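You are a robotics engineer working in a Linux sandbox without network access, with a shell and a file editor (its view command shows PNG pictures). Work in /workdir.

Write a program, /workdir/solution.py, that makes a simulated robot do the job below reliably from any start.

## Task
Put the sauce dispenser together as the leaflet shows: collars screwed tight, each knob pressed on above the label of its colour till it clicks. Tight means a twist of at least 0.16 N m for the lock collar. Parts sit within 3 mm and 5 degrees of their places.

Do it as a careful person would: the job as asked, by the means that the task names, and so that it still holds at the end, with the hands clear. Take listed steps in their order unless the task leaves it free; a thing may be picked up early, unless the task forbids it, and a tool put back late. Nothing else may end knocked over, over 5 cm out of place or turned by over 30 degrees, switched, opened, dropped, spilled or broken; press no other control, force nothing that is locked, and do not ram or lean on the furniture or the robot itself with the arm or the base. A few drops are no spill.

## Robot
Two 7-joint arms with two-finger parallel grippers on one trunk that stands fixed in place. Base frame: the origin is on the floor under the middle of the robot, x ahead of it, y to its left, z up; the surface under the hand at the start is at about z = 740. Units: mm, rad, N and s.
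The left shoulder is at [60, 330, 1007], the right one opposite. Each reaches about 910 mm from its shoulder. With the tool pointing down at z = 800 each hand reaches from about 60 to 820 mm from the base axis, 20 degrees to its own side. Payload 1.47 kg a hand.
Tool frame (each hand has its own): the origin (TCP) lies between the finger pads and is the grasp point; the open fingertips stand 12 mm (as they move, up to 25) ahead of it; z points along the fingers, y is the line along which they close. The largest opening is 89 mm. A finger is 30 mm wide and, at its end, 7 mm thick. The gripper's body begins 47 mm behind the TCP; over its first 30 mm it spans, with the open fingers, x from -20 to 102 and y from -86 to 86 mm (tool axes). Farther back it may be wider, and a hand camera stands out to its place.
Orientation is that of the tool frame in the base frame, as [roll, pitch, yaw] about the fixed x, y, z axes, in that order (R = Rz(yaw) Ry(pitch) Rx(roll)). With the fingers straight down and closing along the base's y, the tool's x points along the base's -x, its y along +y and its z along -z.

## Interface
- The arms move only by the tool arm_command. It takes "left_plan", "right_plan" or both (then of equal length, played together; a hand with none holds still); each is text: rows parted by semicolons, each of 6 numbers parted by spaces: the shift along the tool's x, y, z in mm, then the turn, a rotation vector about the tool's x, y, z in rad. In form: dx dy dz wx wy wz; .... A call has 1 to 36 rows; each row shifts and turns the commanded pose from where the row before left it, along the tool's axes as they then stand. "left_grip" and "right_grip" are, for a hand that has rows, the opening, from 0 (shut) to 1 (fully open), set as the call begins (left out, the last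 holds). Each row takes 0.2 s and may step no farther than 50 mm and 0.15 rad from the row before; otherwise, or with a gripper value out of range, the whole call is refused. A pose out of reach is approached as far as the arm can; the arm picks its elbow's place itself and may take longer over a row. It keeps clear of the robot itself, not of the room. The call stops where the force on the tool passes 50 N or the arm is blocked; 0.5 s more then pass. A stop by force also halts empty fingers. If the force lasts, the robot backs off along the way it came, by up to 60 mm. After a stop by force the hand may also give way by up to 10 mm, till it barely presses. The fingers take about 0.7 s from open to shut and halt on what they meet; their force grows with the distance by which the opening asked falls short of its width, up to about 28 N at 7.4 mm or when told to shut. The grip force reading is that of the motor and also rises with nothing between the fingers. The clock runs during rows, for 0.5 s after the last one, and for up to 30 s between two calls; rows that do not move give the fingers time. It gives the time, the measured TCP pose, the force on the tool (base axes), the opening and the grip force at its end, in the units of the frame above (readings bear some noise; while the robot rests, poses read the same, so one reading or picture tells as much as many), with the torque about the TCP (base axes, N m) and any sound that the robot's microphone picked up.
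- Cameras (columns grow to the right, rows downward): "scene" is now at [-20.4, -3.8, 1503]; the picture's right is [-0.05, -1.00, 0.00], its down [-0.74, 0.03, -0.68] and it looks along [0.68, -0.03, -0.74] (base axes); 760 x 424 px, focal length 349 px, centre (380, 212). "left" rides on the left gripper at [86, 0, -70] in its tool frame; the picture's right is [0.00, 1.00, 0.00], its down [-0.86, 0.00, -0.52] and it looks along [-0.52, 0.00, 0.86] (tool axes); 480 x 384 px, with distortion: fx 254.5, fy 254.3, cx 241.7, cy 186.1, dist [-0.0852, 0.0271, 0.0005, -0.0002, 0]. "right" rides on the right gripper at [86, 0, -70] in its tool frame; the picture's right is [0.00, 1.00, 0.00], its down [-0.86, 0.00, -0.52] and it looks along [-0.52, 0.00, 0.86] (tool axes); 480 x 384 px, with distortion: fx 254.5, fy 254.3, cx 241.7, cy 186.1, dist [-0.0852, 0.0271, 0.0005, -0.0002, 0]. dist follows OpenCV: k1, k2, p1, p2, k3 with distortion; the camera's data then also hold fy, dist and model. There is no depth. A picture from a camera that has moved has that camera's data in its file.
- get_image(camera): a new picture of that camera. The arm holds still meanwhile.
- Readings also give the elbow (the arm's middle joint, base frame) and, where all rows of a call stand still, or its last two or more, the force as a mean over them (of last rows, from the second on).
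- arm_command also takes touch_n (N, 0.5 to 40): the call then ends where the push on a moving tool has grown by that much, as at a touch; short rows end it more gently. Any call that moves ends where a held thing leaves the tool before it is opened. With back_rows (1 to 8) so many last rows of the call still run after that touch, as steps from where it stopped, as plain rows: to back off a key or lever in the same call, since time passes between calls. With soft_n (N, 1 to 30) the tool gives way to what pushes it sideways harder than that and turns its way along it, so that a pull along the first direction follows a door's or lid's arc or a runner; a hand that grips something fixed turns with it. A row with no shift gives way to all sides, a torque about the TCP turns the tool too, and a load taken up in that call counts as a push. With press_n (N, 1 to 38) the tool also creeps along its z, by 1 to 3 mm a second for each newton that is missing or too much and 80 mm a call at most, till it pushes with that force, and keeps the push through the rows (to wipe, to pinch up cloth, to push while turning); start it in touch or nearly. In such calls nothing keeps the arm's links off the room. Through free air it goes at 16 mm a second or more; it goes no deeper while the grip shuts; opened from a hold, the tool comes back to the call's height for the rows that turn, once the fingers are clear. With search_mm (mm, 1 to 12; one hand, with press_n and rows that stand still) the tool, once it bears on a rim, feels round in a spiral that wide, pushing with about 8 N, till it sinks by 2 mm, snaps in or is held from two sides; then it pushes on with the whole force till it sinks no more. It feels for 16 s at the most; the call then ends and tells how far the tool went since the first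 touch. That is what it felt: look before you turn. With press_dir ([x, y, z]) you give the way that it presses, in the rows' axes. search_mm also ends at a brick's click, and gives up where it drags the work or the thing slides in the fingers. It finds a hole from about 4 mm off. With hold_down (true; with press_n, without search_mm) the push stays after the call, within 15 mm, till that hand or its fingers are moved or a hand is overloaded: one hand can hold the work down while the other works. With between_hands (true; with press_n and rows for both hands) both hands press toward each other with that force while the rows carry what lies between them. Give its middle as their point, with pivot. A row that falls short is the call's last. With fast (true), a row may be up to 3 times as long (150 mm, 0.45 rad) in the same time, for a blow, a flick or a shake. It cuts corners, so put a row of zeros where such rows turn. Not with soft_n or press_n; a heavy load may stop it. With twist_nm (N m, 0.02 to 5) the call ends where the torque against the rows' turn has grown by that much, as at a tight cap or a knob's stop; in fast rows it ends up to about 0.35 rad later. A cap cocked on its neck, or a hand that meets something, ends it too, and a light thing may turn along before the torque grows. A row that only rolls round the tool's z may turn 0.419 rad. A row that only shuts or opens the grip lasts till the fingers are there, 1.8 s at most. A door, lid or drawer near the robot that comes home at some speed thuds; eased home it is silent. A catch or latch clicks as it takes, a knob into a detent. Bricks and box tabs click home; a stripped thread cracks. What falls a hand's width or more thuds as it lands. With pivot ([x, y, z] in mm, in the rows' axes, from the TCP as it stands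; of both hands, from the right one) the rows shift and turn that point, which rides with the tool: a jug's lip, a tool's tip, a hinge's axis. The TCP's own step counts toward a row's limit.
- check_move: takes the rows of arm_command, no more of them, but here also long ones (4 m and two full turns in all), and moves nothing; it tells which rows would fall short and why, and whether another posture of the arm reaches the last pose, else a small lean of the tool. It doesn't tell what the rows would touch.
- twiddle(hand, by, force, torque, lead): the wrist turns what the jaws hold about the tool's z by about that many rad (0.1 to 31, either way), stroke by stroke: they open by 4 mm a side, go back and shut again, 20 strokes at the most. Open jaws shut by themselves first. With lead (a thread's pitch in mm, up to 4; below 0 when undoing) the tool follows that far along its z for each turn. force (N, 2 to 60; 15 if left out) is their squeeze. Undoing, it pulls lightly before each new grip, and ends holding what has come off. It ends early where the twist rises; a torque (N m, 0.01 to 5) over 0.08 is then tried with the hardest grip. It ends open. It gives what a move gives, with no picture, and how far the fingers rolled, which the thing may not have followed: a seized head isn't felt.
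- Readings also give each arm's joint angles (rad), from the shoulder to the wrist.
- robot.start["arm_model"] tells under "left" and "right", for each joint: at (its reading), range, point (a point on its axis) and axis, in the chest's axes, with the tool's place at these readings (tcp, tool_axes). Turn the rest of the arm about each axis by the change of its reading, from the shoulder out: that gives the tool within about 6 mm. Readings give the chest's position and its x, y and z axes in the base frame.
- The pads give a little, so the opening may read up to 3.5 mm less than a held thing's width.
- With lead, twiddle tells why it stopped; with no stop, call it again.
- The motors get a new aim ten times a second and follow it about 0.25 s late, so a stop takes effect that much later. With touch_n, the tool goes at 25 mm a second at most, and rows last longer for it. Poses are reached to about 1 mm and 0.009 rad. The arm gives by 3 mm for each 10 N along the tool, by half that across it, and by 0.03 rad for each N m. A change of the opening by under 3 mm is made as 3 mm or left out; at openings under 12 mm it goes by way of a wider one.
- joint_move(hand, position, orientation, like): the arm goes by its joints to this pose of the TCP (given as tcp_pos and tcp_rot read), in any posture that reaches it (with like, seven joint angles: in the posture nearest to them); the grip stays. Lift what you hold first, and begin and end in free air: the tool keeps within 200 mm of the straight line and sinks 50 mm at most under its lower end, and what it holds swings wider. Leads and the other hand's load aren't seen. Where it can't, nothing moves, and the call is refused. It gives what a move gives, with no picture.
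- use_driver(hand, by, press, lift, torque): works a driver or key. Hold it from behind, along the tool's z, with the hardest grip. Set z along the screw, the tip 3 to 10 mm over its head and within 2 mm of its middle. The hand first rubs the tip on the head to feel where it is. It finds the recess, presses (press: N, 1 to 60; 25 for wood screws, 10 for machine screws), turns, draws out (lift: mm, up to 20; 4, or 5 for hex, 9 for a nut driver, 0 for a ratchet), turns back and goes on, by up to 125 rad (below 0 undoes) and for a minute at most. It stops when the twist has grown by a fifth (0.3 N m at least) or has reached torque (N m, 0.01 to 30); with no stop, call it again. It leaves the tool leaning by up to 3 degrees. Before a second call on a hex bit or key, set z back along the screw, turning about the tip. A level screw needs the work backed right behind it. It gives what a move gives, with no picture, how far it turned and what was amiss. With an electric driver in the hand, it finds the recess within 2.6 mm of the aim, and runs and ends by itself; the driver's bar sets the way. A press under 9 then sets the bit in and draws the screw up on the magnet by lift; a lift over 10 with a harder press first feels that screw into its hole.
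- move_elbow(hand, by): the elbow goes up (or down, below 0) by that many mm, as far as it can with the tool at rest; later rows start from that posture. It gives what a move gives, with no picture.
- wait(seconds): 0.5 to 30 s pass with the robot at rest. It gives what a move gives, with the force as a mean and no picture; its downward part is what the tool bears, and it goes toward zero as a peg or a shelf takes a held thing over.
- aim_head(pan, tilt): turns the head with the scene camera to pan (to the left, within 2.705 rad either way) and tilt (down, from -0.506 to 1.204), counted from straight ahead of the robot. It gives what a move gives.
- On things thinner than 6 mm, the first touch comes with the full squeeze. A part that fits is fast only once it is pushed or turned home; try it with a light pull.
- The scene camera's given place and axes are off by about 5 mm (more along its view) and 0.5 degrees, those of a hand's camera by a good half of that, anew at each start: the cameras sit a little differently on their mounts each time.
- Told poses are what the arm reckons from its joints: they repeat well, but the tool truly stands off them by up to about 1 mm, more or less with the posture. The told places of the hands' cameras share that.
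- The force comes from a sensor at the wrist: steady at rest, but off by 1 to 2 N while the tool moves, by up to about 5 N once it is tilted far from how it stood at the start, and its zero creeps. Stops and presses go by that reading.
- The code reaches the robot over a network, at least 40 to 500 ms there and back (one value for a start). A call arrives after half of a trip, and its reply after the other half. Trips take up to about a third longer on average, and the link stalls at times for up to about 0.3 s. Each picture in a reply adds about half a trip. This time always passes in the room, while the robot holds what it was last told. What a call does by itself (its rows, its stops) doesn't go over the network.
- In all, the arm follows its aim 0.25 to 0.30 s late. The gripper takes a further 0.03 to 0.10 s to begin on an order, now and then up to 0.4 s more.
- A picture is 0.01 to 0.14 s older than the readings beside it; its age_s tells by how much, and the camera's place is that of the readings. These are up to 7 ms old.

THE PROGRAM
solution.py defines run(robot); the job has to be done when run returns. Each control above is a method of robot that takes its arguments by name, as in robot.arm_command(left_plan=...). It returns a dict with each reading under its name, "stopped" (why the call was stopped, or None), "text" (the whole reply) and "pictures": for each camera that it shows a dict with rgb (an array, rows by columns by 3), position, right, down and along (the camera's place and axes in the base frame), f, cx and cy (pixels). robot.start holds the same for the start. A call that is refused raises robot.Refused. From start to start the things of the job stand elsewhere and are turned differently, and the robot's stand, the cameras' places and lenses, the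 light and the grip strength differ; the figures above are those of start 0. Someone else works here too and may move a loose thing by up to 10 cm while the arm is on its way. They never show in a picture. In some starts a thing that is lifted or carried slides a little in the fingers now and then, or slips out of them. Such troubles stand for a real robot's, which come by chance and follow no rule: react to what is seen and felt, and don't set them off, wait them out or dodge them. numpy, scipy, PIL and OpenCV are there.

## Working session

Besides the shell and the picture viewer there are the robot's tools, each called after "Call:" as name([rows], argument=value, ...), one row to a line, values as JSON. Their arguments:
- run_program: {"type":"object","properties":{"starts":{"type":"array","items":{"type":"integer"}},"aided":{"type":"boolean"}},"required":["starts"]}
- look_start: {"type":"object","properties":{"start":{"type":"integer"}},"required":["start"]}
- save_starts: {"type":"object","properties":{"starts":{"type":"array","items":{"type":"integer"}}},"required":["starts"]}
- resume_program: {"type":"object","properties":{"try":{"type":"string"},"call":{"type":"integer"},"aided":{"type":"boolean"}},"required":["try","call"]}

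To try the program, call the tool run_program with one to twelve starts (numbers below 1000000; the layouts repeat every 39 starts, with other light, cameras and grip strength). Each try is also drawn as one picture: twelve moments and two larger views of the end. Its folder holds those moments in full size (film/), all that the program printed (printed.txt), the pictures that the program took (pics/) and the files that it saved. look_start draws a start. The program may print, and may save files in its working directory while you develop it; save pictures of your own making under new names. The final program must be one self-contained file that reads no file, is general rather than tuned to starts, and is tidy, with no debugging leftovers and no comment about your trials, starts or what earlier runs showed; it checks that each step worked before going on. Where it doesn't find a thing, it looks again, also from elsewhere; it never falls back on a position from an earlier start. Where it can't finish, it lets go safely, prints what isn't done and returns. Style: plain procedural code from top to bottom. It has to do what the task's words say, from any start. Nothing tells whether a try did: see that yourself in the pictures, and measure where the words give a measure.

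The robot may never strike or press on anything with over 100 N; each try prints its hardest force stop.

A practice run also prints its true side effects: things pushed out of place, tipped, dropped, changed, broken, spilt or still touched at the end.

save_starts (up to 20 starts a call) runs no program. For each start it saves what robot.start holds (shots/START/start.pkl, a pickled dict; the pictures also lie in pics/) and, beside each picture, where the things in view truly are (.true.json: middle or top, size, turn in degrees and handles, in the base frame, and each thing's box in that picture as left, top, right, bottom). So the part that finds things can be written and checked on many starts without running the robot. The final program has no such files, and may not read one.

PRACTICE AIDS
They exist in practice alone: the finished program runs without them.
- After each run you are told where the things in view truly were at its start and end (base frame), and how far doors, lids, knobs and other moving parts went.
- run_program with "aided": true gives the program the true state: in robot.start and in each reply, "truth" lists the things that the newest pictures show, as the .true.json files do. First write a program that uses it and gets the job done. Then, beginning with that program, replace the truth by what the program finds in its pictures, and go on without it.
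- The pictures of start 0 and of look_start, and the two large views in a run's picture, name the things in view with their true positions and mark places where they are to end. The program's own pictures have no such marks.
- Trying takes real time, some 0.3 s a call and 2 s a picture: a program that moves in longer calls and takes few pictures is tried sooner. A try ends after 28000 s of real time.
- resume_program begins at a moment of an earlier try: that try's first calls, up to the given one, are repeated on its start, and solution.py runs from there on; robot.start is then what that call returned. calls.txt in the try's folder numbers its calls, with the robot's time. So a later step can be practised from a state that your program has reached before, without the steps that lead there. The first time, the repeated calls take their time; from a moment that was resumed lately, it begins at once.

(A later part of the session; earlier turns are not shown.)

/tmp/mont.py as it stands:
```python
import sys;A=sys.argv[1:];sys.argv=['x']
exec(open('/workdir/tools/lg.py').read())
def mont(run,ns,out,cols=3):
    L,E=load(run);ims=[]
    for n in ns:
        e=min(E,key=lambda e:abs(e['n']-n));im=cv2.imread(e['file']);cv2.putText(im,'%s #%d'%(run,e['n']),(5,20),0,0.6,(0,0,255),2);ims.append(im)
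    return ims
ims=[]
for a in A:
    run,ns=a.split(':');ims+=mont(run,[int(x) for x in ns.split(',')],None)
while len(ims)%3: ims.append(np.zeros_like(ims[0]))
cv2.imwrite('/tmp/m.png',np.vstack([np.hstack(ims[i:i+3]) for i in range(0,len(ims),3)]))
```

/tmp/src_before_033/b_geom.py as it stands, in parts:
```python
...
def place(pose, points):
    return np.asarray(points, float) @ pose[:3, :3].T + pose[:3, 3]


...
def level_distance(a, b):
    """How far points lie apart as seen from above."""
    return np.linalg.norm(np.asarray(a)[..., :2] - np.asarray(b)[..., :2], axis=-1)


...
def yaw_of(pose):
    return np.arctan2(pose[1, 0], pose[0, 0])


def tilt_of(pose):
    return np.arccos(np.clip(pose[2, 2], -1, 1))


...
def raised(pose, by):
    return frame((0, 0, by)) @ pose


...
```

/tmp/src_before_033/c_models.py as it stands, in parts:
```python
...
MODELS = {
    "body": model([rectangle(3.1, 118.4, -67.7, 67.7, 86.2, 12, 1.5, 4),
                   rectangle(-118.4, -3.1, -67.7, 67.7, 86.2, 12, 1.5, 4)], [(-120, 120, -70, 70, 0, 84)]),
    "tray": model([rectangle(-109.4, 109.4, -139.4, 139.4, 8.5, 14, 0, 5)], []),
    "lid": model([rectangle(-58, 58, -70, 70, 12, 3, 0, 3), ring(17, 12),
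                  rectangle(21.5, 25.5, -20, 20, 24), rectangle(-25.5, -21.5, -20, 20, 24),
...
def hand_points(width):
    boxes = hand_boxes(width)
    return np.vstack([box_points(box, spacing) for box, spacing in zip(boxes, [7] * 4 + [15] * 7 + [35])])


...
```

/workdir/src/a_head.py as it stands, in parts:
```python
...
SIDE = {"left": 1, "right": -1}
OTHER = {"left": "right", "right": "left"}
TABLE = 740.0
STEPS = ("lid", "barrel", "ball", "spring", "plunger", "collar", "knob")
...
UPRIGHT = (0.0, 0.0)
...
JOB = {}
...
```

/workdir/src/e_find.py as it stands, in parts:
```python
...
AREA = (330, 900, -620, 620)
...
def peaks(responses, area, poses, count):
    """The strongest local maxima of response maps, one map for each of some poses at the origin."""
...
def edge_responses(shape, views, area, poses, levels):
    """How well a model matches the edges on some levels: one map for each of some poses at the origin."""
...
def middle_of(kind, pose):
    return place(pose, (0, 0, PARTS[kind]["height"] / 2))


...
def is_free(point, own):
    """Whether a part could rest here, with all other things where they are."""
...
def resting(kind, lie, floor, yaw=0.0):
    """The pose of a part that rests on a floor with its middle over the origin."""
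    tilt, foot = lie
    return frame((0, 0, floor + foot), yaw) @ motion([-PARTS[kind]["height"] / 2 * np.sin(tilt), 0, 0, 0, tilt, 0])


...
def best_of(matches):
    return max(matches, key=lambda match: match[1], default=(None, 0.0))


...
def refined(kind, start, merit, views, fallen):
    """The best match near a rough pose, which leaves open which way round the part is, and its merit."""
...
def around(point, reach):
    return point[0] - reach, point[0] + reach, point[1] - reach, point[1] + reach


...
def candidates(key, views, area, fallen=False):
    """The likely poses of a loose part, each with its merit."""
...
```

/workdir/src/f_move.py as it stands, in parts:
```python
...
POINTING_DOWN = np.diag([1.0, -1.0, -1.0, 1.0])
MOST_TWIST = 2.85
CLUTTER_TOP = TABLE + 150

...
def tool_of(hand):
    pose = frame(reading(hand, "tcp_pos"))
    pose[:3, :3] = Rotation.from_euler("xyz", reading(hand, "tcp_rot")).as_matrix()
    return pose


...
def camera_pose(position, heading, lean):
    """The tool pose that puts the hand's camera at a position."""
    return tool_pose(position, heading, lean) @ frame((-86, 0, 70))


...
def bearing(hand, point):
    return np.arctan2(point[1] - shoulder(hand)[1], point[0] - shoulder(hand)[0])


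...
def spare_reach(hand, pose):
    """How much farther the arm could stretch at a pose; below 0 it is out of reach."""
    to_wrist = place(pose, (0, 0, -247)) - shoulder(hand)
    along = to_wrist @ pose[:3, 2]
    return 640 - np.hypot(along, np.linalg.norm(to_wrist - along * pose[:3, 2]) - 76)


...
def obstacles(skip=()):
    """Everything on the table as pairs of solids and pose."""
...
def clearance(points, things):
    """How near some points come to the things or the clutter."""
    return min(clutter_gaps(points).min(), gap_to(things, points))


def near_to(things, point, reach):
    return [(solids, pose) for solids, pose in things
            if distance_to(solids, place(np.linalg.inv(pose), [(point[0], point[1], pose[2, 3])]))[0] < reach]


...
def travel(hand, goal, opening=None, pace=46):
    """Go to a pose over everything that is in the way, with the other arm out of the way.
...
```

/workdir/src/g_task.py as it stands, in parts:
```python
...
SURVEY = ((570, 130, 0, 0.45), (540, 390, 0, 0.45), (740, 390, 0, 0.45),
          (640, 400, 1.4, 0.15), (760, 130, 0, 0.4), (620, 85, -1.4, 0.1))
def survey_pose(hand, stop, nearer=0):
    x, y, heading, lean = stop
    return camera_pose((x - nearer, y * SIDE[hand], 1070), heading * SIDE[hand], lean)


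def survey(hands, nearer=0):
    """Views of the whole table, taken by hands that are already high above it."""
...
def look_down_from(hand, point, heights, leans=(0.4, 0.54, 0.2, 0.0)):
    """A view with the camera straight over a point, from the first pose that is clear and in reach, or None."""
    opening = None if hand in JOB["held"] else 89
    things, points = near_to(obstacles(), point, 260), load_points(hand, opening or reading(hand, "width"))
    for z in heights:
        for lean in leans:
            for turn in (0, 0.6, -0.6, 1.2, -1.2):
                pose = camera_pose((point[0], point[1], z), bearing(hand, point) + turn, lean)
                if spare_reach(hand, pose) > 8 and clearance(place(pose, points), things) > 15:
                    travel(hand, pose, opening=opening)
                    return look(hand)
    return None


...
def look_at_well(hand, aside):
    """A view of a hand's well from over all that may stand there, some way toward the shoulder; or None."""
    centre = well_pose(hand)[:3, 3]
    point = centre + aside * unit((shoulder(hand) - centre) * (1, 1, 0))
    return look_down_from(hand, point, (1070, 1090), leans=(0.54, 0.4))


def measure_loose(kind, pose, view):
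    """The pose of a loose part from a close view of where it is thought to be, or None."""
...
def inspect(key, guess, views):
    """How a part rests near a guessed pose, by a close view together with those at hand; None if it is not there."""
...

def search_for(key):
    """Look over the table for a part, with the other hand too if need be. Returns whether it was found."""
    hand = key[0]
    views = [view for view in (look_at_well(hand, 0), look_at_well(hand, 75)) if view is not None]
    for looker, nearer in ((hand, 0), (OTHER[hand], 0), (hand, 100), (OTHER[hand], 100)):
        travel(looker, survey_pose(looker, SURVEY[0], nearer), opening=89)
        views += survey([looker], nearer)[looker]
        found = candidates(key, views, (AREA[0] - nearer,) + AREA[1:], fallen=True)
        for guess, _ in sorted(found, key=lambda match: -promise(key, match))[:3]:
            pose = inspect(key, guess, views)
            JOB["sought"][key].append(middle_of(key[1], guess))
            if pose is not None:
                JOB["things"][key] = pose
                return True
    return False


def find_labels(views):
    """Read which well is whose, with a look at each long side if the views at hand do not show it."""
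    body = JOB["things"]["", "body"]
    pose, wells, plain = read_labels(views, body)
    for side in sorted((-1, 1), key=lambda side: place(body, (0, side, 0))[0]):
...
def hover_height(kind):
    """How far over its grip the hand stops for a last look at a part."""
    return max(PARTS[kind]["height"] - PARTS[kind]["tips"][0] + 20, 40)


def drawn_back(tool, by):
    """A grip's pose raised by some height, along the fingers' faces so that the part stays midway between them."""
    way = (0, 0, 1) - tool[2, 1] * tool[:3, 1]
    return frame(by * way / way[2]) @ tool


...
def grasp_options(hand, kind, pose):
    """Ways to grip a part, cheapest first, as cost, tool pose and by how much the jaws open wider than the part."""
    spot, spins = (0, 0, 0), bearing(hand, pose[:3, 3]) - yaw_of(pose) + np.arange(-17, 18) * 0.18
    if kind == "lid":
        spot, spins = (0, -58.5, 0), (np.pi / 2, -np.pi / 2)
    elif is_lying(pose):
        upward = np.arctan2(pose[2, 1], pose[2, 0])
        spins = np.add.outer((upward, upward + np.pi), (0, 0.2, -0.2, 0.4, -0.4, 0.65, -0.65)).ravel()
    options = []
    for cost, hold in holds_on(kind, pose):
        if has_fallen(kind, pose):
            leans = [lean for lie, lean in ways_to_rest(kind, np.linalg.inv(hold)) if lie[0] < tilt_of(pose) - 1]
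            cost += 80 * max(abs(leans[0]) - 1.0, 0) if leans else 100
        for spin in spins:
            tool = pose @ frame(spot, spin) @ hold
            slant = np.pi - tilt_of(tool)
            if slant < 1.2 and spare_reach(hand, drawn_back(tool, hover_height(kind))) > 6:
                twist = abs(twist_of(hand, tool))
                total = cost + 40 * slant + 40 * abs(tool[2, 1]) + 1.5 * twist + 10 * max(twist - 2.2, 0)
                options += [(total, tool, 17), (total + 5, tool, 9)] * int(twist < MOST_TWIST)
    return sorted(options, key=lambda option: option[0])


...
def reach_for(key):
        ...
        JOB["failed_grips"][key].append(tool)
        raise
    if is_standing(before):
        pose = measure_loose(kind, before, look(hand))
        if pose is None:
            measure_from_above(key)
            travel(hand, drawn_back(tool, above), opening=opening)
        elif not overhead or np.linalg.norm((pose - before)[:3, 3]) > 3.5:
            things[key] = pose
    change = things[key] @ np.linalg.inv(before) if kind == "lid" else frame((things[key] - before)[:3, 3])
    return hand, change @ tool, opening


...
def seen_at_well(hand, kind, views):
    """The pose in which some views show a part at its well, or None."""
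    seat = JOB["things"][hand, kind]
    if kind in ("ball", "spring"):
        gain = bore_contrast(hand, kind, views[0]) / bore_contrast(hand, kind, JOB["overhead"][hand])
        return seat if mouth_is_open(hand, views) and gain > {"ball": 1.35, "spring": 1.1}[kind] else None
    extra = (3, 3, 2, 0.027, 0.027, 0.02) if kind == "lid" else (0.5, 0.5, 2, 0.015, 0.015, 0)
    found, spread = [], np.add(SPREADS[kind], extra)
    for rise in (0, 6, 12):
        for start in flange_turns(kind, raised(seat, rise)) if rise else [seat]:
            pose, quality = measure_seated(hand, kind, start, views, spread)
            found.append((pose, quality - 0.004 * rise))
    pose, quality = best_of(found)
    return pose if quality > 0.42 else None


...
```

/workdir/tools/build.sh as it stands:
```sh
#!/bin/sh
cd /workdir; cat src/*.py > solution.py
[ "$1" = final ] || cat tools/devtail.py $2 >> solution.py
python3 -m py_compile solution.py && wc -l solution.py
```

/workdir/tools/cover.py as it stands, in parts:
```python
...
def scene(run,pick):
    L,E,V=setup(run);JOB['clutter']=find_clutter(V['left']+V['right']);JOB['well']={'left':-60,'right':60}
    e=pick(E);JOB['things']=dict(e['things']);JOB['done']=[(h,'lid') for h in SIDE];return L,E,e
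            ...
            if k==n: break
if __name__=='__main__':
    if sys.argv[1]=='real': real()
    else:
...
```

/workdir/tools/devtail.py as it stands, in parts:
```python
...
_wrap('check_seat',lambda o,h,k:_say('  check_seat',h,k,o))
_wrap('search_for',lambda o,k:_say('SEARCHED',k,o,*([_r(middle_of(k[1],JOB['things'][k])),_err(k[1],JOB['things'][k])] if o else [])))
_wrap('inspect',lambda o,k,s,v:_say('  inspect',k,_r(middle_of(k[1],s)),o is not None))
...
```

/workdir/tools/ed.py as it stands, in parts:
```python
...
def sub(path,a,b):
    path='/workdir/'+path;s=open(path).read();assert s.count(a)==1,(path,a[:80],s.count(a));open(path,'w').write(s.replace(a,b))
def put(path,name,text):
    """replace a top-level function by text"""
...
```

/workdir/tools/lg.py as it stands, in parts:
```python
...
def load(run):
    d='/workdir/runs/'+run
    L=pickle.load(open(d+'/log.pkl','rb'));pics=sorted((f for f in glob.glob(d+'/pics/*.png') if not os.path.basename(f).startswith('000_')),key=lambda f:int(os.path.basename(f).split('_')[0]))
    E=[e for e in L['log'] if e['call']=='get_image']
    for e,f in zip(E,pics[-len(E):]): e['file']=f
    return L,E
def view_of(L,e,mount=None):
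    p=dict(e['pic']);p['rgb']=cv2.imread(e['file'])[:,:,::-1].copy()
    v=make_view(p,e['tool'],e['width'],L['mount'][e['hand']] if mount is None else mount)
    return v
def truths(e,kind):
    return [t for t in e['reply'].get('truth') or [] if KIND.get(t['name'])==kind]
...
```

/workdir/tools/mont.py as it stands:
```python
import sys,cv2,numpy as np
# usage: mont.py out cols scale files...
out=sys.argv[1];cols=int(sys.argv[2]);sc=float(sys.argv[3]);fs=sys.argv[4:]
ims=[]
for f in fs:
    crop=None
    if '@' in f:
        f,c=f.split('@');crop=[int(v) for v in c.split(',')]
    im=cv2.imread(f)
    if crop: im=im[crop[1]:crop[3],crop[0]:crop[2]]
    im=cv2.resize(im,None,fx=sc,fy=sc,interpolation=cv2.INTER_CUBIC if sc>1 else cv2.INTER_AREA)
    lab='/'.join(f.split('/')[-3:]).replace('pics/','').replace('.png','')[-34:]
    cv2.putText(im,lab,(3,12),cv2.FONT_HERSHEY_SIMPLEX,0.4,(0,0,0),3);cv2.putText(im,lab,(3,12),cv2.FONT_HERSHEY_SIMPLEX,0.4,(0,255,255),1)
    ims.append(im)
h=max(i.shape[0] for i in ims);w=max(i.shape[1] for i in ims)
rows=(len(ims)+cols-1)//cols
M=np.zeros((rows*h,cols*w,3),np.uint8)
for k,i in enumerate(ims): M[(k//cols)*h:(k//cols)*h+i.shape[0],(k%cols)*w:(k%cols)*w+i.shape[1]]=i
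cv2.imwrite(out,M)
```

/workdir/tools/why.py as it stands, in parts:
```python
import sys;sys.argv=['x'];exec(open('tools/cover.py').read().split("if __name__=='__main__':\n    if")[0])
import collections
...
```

```bash
cd /workdir; cat > /tmp/t173.py <<'EOF'
import sys;sys.argv=['x'];exec(open('tools/cover.py').read().split("if __name__=='__main__':\n    if")[0])
def main():
    run='034_start173'
    L,E,e=scene(run,lambda E:[e for e in E if e['n']==77][0]);JOB['done']=[]
    key=('left','lid');JOB['sought']={key:[]};JOB['colour']={'left':'red','right':'yellow'}
    print([ (t['centre'],t.get('yaw'),t.get('tilt')) for t in truths(e,'lid')])
    V=[view_of(L,x) for x in E if 53<=x['n']<77]
    print(len(V))
    for floor in (TABLE+2,):
        poses=[resting('lid',UPRIGHT,floor,y) for y in np.arange(0,np.pi,0.035)]
        R=edge_responses(MODELS['lid'],V,AREA,poses,[floor+12])
        for p,m in peaks(np.maximum(R,0),AREA,poses,8): print(p[:3,3],round(yaw_of(p),2),round(m,3),is_free(middle_of('lid',p),key),refined('lid',raised(p,2),m,V,True)[1])
    for p,m in candidates(key,V,AREA,True): print('cand',p[:3,3],round(yaw_of(p),2),round(tilt_of(p),2),round(m,3))
    v=view_of(L,e)
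    for p,m in candidates(key,V+[v],around((669,218),110),True): print('cand2',p[:3,3],round(yaw_of(p),2),round(tilt_of(p),2),round(m,3))
    print({k:middle_of(k[1],p) for k,p in JOB['things'].items() if k[1] in STEPS})
main()
EOF
python3 /tmp/t173.py
```

```text
[([618.0, 212.0, 777.0], -89.0, 0), ([661.0, -378.0, 777.0], -90.0, 0)]
8
[670. 218. 742.] 1.58 0.83 True 0.7168053178278126
[588. -50. 742.] 2.87 0.422 True 0.24196636802275545
[582. -66. 742.] 2.9 0.403 True 0.21348776466244485
[484. -20. 742.] 2.87 0.377 True 0.28305329472163626
[470. -16. 742.] 2.87 0.361 True 0.24186342317810536
[482. -36. 742.] 2.87 0.327 True 0.26662081444208385
[466. -32. 742.] 2.87 0.319 True 0.20703413306639362
[700. 230. 742.] 0.0 0.318 True 0.2571321953388114
cand [669.65 218.57 742.95] -1.57 0.0 0.717
cand2 [669.59 218.4  743.4 ] -1.57 0.0 0.547
cand2 [684.95 218.3  743.83] -1.57 0.0 0.341
{('right', 'lid'): array([ 674.59, -377.71,  776.61]), ('left', 'barrel'): array([710.52, 105.27, 799.64]), ('right', 'barrel'): array([ 709.63, -264.97,  800.45]), ('left', 'knob'): array([529.97, 250.42, 755.92]), ('right', 'knob'): array([ 449.34, -360.56,  752.31]), ('left', 'collar'): array([526.94, 184.19, 752.67]), ('right', 'collar'): array([ 559.54, -349.78,  753.51]), ('left', 'spring'): array([560.32,  86.25, 764.08]), ('right', 'spring'): array([ 593.5 , -267.72,  764.66]), ('left', 'plunger'): array([635.16, 105.19, 791.75]), ('right', 'plunger'): array([ 634.78, -265.1 ,  792.23]), ('left', 'ball'): array([424.  , 237.85, 748.  ]), ('right', 'ball'): array([ 516., -334.,  752.])}
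```

```bash
cd /workdir; cat > /tmp/t172.py <<'EOF'
import sys;sys.argv=['x'];exec(open('tools/cover.py').read().split("if __name__=='__main__':\n    if")[0])
def main():
    L,E=load('034_start173')
    for e in E:
        if 44<e['n']<102: print(e['n'],e['hand'],[(t['centre']) for t in truths(e,'lid') if t['centre'][1]>0])
    L,E=load('034_start172')
    for e in E:
        if 52<e['n']<72: print(e['n'],e['hand'],[(t['centre'],t.get('yaw'),t.get('tilt')) for t in truths(e,'lid')+truths(e,'body')])
main()
EOF
python3 /tmp/t172.py; python3 /tmp/mont.py 034_start172:57,60,63,67,70,75
```

```text
45 left [[661.0, 218.0, 777.0]]
57 left [[655.0, 218.0, 777.0]]
60 left [[655.0, 218.0, 777.0]]
64 left [[655.0, 218.0, 777.0]]
66 left [[655.0, 218.0, 777.0]]
68 left [[655.0, 218.0, 777.0]]
70 left [[655.0, 218.0, 777.0]]
72 left [[655.0, 218.0, 777.0]]
74 left [[655.0, 218.0, 777.0]]
77 left [[618.0, 212.0, 777.0]]
83 right [[618.0, 212.0, 777.0]]
85 right [[618.0, 212.0, 777.0]]
87 right [[618.0, 212.0, 777.0]]
89 right [[618.0, 212.0, 777.0]]
91 right [[618.0, 212.0, 777.0]]
93 right [[618.0, 212.0, 777.0]]
98 left [[618.0, 212.0, 777.0]]
101 left [[618.0, 212.0, 777.0]]
57 left [([554.0, -85.0, 858.0], 168.0, 3), ([670.0, -420.0, 777.0], -90.0, 0), ([490.0, -101.0, 784.0], 169.0, 0)]
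60 left [([554.0, -85.0, 858.0], 168.0, 3), ([670.0, -420.0, 777.0], -90.0, 0), ([490.0, -101.0, 784.0], 169.0, 0)]
63 left [([554.0, -85.0, 858.0], 168.0, 3), ([670.0, -420.0, 777.0], -90.0, 0), ([490.0, -101.0, 784.0], 169.0, 0)]
67 left [([554.0, -85.0, 858.0], 168.0, 3), ([670.0, -420.0, 777.0], -90.0, 0), ([490.0, -101.0, 784.0], 169.0, 0)]
70 left [([554.0, -85.0, 858.0], 168.0, 3), ([670.0, -420.0, 777.0], -90.0, 0), ([490.0, -101.0, 784.0], 169.0, 0)]
```

View /tmp/m.png

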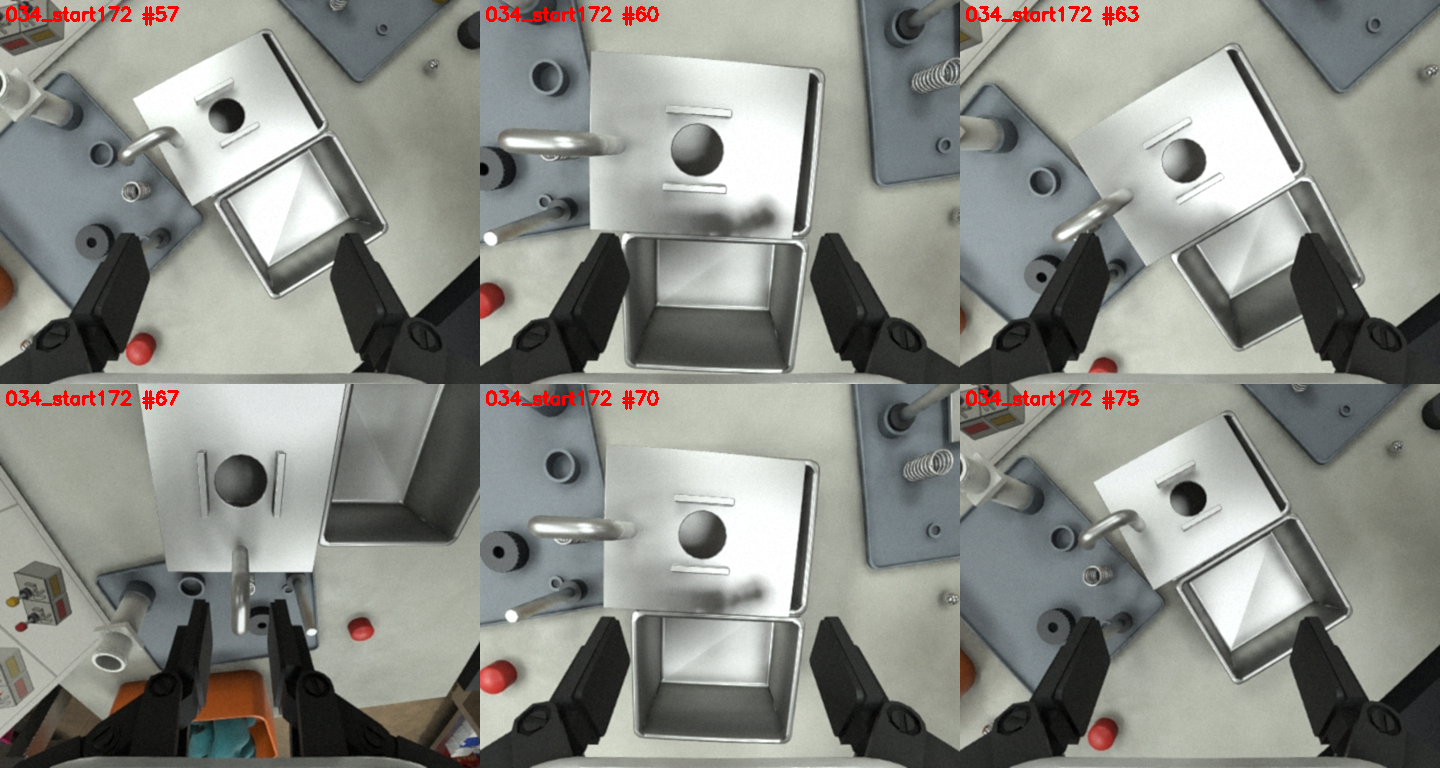

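```bash
cd /workdir; cat > /tmp/stat.py <<'EOF'
import sys;sys.argv=['x'];exec(open('tools/lg.py').read())
import re
def main():
    ok=[];bad=[]
    for d in sorted(glob.glob('runs/03[0-4]_start*')):
        if not os.path.exists(d+'/log.pkl'): continue
        L=pickle.load(open(d+'/log.pkl','rb'));last=None
        for e in L['log']:
            r=e['reply']
            if e['call'] in('arm_command','joint_move'):
                last=r;JOB['reading']=r
                for h in SIDE:
                    if h+'_plan' in e['args']: ok.append((spare_reach(h,tool_of(h)),d,e['n'],h,tool_of(h)[:3,3]))
    ok.sort(key=lambda x:-x[0])
    print(np.percentile([o[0] for o in ok],[50,90,99,99.9,100]))
    for o in ok[:400:20]: print(o)
main()
EOF
python3 /tmp/stat.py; grep -h "seen lid" runs/03[0-4]*/log.txt | awk '{print $5, $7}' | sort | uniq -c | awk '{printf "%s:%s(%s) ",$2,$3,$1} END{print ""}'; grep -h "CHECK" runs/03[0-4]*/log.txt | sed 's/.*(row [0-9]*: //; s/;.*//' | sort | uniq -c; grep -c "robot's body" runs/03[0-4]*/log.txt | grep -v ':0'
```

```text
[105.7  269.12 372.77 460.04 509.55]
(np.float64(509.5460969091805), 'runs/032_start156', 224, 'left', array([329.5, 228.1, 856.1]))
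(np.float64(460.19577633333483), 'runs/034_start168', 325, 'right', array([ 355.7, -152.4,  813. ]))
(np.float64(436.58148146347725), 'runs/034_start168', 532, 'left', array([427.8, 293.5, 809.9]))
(np.float64(425.2942486130203), 'runs/031_start138', 225, 'right', array([ 356. , -126. ,  965.5]))
(np.float64(411.60456645311), 'runs/031_start142', 649, 'right', array([ 439.6, -274.2,  810.1]))
(np.float64(404.1196808635041), 'runs/032_start157', 246, 'right', array([ 390.6, -124.2,  965.4]))
(np.float64(400.62511878277553), 'runs/033_start159', 578, 'right', array([ 434.1, -172.6,  821.4]))
(np.float64(387.3286805873191), 'runs/030_start211', 289, 'right', array([ 395.3, -111.7,  902. ]))
(np.float64(380.76173439452754), 'runs/033_start158', 85, 'right', array([ 445.7, -178.5,  966.3]))
(np.float64(375.7825706229304), 'runs/033_start163', 518, 'left', array([398.8, 367.6, 766.6]))
(np.float64(373.0805347399643), 'runs/030_start203', 285, 'left', array([400.4,  77.2, 966. ]))
(np.float64(370.78638291490023), 'runs/033_start157', 571, 'left', array([400. , 265.4, 768.3]))
(np.float64(369.3434798710979), 'runs/031_start138', 342, 'right', array([405.5, -90.3, 901.7]))
(np.float64(368.0267344858882), 'runs/033_start151', 383, 'right', array([ 527.4, -276.4,  814.7]))
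(np.float64(366.910051680281), 'runs/031_start142', 232, 'left', array([432.1, 132.3, 902.2]))
(np.float64(364.9920793575858), 'runs/031_start138', 174, 'right', array([413.5, -95.3, 901.1]))
(np.float64(361.1596318022574), 'runs/033_start159', 624, 'right', array([ 399.9, -228.5,  767.8]))
(np.float64(359.9671889172807), 'runs/033_start151', 385, 'right', array([ 527.4, -274.8,  775.3]))
(np.float64(358.1635204772864), 'runs/034_start168', 215, 'left', array([428. ,  86.4, 966.5]))
(np.float64(356.3337894115933), 'runs/031_start142', 50, 'left', array([432.6, 133.5, 932.1]))
1:0.47(4) 1:0.48(2) 1:0.49(3) 1:0.55(1) 1:0.59(1) 1:0.61(1) 1:0.63(2) 1:0.64(2) 1:0.67(3) 1:0.68(4) 1:0.69(4) 1:0.71(6) 1:0.72(5) 1:0.73(5) 1:0.74(7) 1:0.75(6) 1:0.76(6) 1:0.77(10) 1:0.78(6) 1:0.79(9) 1:0.80(9) 1:0.81(9) 1:0.82(9) 1:0.83(5) 1:0.84(9) 1:0.85(5) 1:0.86(1) 1:0.87(1) 2:0.44(6) 2:0.45(1) 2:0.47(2) 2:0.59(1) 2:0.64(3) 2:0.65(1) 2:0.66(1) 2:0.67(2) 2:0.68(2) 2:0.69(6) 2:0.70(4) 2:0.71(3) 2:0.72(9) 2:0.73(7) 2:0.74(6) 2:0.75(11) 2:0.76(13) 2:0.77(5) 2:0.78(16) 2:0.79(12) 2:0.80(9) 2:0.81(5) 2:0.82(7) 2:0.83(3) 
      2 joint 1 at its end (1 is at the shoulder)
      1 joint 5 at its end (1 is at the shoulder)
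      4 joint 5, 7 at its end (1 is at the shoulder)
      4 joint 6 at its end (1 is at the shoulder)
      5 joint 6, 7 at its end (1 is at the shoulder)
     18 the arm would meet the robot's body
runs/034_start165/log.txt:18
```

```bash
cd /workdir; grep -n -B6 -A2 "out of reach" runs/034_start170/log.txt | cut -c1-210 | head -50; grep -l "the way is out of reach" runs/0[23]*/log.txt; cat tools/ed.py
```

```text
113- 514.6 #312 SETDOWN left [422.05, 190.21, 773.85, 0.01, -0.01, 0.62] (0.0, 0.0)
114- 526.5 #315   feel touched foot [400.0, 189.8, 742.5] F [0.3, -0.1, 0.4] T [0.04, 0.05, -0.02] w 24.9
115- 529.6 #318 CHECK left hand would fall short: row 2, 3 (row 2: joint 6, 7 at its end (1 is at the shoulder); short by 31.0 mm and 0.0 rad; another posture of the arm reaches the last pose)
116- 531.1 #320 CHECK left hand would fall short: row 8 (row 8: joint 5, 7 at its end (1 is at the shoulder); short by 4.0 mm and 0.052 rad; another posture of the arm reaches the last pose)
117- 531.1 #321 CHECK left hand would fall short: row 1, 2, 11 (row 1: joint 6, 7 at its end (1 is at the shoulder); short by 21.0 mm and 0.0 rad; another posture of the arm reaches the last pose)
118- 532.7 #323 CHECK left hand would fall short: row 8 (row 8: joint 5, 7 at its end (1 is at the shoulder); short by 4.0 mm and 0.052 rad; another posture of the arm reaches the last pose)
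119: 532.7 #323 TROUBLE in ('measure_from_above',) the way is out of reach
120- 532.7 #324 CHECK left hand would fall short: row 1, 2 (row 1: joint 6, 7 at its end (1 is at the shoulder); short by 21.0 mm and 0.0 rad; another posture of the arm reaches the last pose)
121- 534.2 #326 CHECK left hand would fall short: row 8 (row 8: joint 5, 7 at its end (1 is at the shoulder); short by 4.0 mm and 0.052 rad; another posture of the arm reaches the last pose)
122- 534.2 #327 CHECK left hand would fall short: row 1, 2, 10, 11 (row 1: joint 6, 7 at its end (1 is at the shoulder); short by 19.0 mm and 0.0 rad; another posture of the arm reaches the last pose)
123- 535.8 #329 CHECK left hand would fall short: row 8 (row 8: joint 5, 7 at its end (1 is at the shoulder); short by 4.0 mm and 0.052 rad; another posture of the arm reaches the last pose)
124: 535.8 #329 TROUBLE in ('measure_from_above',) the way is out of reach
125- 535.8 #330 CHECK left hand would fall short: row 1, 2, 10, 11 (row 1: joint 6, 7 at its end (1 is at the shoulder); short by 20.0 mm and 0.0 rad; another posture of the arm reaches the last pose)
126- 541.5 #334   loose spring q 0.52 [405.4, 190.6, 760.0] err [-1.6, 0.6, 0.0] yaw 0.0 tilt 0.0/0
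127- 541.5 #335 GRASP left ('left', 'spring') [405.43, 190.57, 786.89, -0.38, 0.0, 0.0] tw -0.00 open 41 cost 0
128- 544.6 #338   loose spring q 0.55 [407.2, 189.6, 760.4] err [0.2, -0.4, 0.4] yaw 0.0 tilt 0.0/0
129- 551.8 #343 CHECK left hand would fall short: row 10, 11, 12, 13 (row 10: joint 6 at its end (1 is at the shoulder); short by 26.0 mm and 0.017 rad; another posture of the arm reaches the last pose)
130- 551.8 #344 CHECK left hand would fall short: row 12, 13 (row 12: joint 6 at its end (1 is at the shoulder); short by 36.0 mm and 0.035 rad; another posture of the arm reaches the last pose)
131- 554.6 #346 CHECK left hand would fall short: row 6, 7, 8, 9 (row 6: joint 6 at its end (1 is at the shoulder); short by 39.0 mm and 0.035 rad; another posture of the arm reaches the last pose)
132: 554.6 #346 TROUBLE in ('approach', 'left', 'spring') the way is out of reach
133- 554.6 #347 SETDOWN left [400.44, 189.82, 786.89, -0.39, 0.0, 0.0] (0.0, 0.0)
134- 563.0 #350   feel touched foot [400.3, 190.2, 740.0] F [0.3, -0.4, 0.5] T [0.07, 0.06, 0.01] w 24.1
runs/020_start22/log.txt
runs/027_start59/log.txt
runs/034_start165/log.txt
runs/034_start170/log.txt
import re
def sub(path,a,b):
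    path='/workdir/'+path;s=open(path).read();assert s.count(a)==1,(path,a[:80],s.count(a));open(path,'w').write(s.replace(a,b))
def put(path,name,text):
    """replace a top-level function by text"""
    path='/workdir/'+path;s=open(path).read()
    m=re.search(r'^def %s\(.*?(?=^\S|\Z)'%name,s,re.S|re.M) if 0 else None
    i=s.index('def %s('%name) if s.startswith('def %s('%name) else s.index('\ndef %s('%name)+1
    m=re.search(r'\n\n\n(?=\S)|\n*\Z',s[i:]);j=i+m.start()
    text=text.strip('\n')
    s=s[:i]+text+s[j:] if text else s[:i]+s[j:].lstrip('\n')
    open(path,'w').write(s.rstrip('\n')+'\n')
A,B,C,D,E,F,G=['src/'+n+'.py' for n in('a_head','b_geom','c_models','d_see','e_find','f_move','g_task')]
```

```bash
cd /workdir; cp -r src /tmp/src_before_035; cat > /tmp/e.py <<'EOF'
exec(open('/workdir/tools/ed.py').read())
sub(G,'''                if spare_reach(hand, pose) > 8 and clearance(place(pose, points), things) > 15:
''','''                if 8 < spare_reach(hand, pose) < MOST_FOLD and clearance(place(pose, points), things) > 15:
''')
sub(F,'''MOST_TWIST = 2.85
''','''# How far the wrist turns to either side, and the spare reach beyond which the arm is folded against the trunk.
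MOST_TWIST = 2.85
MOST_FOLD = 460
''')
sub(G,'''            if slant < 1.2 and spare_reach(hand, drawn_back(tool, hover_height(kind))) > 6:
''','''            if slant < 1.2 and 6 < spare_reach(hand, drawn_back(tool, hover_height(kind))) < MOST_FOLD + 40:
''')
put(G,'search_for','''
def search_for(key):
    """Look over the table for a part, with the other hand too if need be. Returns whether it was found.

    The second round takes in the table's front edge, and starts afresh in case the part has been moved meanwhile.
    """
    hand = key[0]
    for nearer in (0, 100):
        views = [view for view in (look_at_well(hand, 0), look_at_well(hand, 75)) if view is not None]
        for looker in (hand, OTHER[hand]):
            travel(looker, survey_pose(looker, SURVEY[0], nearer), opening=89)
            views += survey([looker], nearer)[looker]
            found = candidates(key, views, (AREA[0] - nearer,) + AREA[1:], fallen=True)
            for guess, _ in sorted(found, key=lambda match: -promise(key, match))[:3]:
                JOB["sought"][key].append(middle_of(key[1], guess))
                pose = inspect(key, guess, views)
                if pose is not None:
                    JOB["things"][key] = pose
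                    return True
    return False
''')
put(E,'promise','''
def times_sought(key, pose):
    return sum(level_distance(middle_of(key[1], pose), spot) < 10 for spot in JOB["sought"][key])


def promise(key, match):
    """The merit of a match, lessened for each time that the part was sought there before."""
    return match[1] * 0.6 ** times_sought(key, match[0])
''')
sub(G,'''    return pose if quality > 0.42 else None
''','''    return pose if quality > (0.52 if kind == "lid" else 0.42) else None
''')
sub(G,'''    else:
        things[key] = pose
    return False
''','''    elif times_sought(key, pose) < 2:
        things[key] = pose
        JOB["sought"][key].append(middle_of(kind, pose))
    else:
        del things[key]
    return False
''')
EOF
python3 /tmp/e.py; cat > /tmp/t172.py <<'EOF'
import sys;sys.argv=['x'];exec(open('tools/cover.py').read().split("if __name__=='__main__':\n    if")[0])
def main():
    run='034_start172'
    L,E,e=scene(run,lambda E:[e for e in E if e['n']==63][0]);JOB['done']=[]
    key=('left','lid');JOB['sought']={key:[]};JOB['colour']={'left':'red','right':'yellow'};JOB['things'].pop(key)
    V=[view_of(L,x) for x in E if x['n'] in (57,63,75)]
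    for p,m in candidates(key,V,AREA,True): print('cand',p[:3,3],round(yaw_of(p),2),round(tilt_of(p),2),round(m,3),place(p,(0,-14,32.5)))
    v=view_of(L,[e for e in E if e['n']==70][0])
    f=candidates(key,V+[v],around((550,-100),110),True)
    for p,m in f: print('cand2',p[:3,3],round(yaw_of(p),2),round(tilt_of(p),2),round(m,3))
    p=measure_loose('lid',best_of(f)[0],v);print(p is not None and place(p,(0,-14,32.5)))
    run='034_start165'
    L,E,e=scene(run,lambda E:[e for e in E if e['n']<=152][-1])
    for hand in SIDE:
      for point in ((375,276,757),(300,330,757),(300,100,757),(290,450,757)):
        point=np.array(point,float);things,points=near_to(obstacles(),point,260),hand_points(89)
        P=[(z,lean,turn,spare_reach(hand,pose)) for z in range(int(point[2])+160,1100,30) for lean in (0.4,0.54,0.2,0.0) for turn in (0,0.6,-0.6,1.2,-1.2) for pose in [camera_pose((point[0],point[1],z),bearing(hand,point)+turn,lean)] if 8<spare_reach(hand,pose)<MOST_FOLD and clearance(place(pose,points),things)>15]
        print(hand,point,P[:1])
main()
EOF
python3 /tmp/t172.py
```

```text
cand [ 563.45 -319.14  743.64] -1.56 0.0 0.342 [ 549.45 -319.27  776.14]
cand [551.54 -97.73 824.65] 2.93 0.05 0.801 [554.03 -85.74 857.85]
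cand2 [551.55 -97.59 824.87] 2.93 0.06 0.777
[554.18 -85.36 858.41]
left [375. 276. 757.] [(917, 0.4, 1.2, np.float64(412.4383254659394))]
left [300. 330. 757.] [(947, 0.0, 1.2, np.float64(451.5808685784918))]
left [300. 100. 757.] [(917, 0.4, 1.2, np.float64(401.29851319607695))]
left [290. 450. 757.] [(917, 0.2, 1.2, np.float64(459.7273790257995))]
right [375. 276. 757.] [(917, 0.4, 0, np.float64(175.0531177221319))]
right [300. 330. 757.] [(917, 0.4, 0, np.float64(155.75486249186866))]
right [300. 100. 757.] [(917, 0.4, 0, np.float64(365.5159245437385))]
right [290. 450. 757.] [(917, 0.4, 0, np.float64(44.85233881525289))]
```

```bash
cd /workdir; tools/build.sh final; awk 'length>120' solution.py; (python3 tools/fuzz.py 11 100 > /tmp/f1.txt 2>&1 &) ; python3 tools/fuzz.py 12 100 | tail -5; sleep 20; tail -5 /tmp/f1.txt; tools/build.sh dev tools/drops.py; cat tools/drops.py
```

```text
2129 solution.py
12 14 350 7 []
13 14 431 7 []
14 14 572 15 []
11 14 501 17 []
12 14 350 7 []
13 14 431 7 []
2233 solution.py

# ---- dev only: open the gripper on the way to test the recovery
_DROPS={}
_approach1=approach
def approach(hand,kind):
    if not _DROPS:
        _DROPS['rng']=rng=np.random.default_rng(int(abs(JOB['robot'].start['left_tcp_pos'][0])*10+abs(JOB['robot'].start['right_tcp_pos'][1])*1000))
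        for k in rng.choice(STEPS,3,replace=False,p=np.array([1.5,1.5,1,1,1.3,1,1])/8.3): _DROPS[str(rng.choice(list(SIDE))),str(k)]=1.15*rng.uniform()**1.4
        _say('PLANNED',{k:round(v,2) for k,v in _DROPS.items() if k!='rng'})
    share=_DROPS.pop((hand,kind),None)
    if share is not None:
        gate=GATES[kind][0];make_way(hand)
        rows=rows_through(hand,stops_to(hand,tool_over(hand,gate,plan_insertion(hand,kind),35 if gate[0]=='plunger' else 24)),36)
        n=max(1,int(min(share,1)*len(rows)));play(hand,rows[:n])
        _say('DROP',hand,kind,'%.2f'%share,_r(held_pose(hand)[:3,3]))
        command('arm_command',**{hand+'_plan':'0 0 0 0 0 0',hand+'_grip':(PARTS[kind]['width']+14)/88.9})
        command('wait',seconds=0.5)
        raise Trouble("the %s slipped out of the fingers" % part_leaves(hand)[1])
    return _approach1(hand,kind)
```

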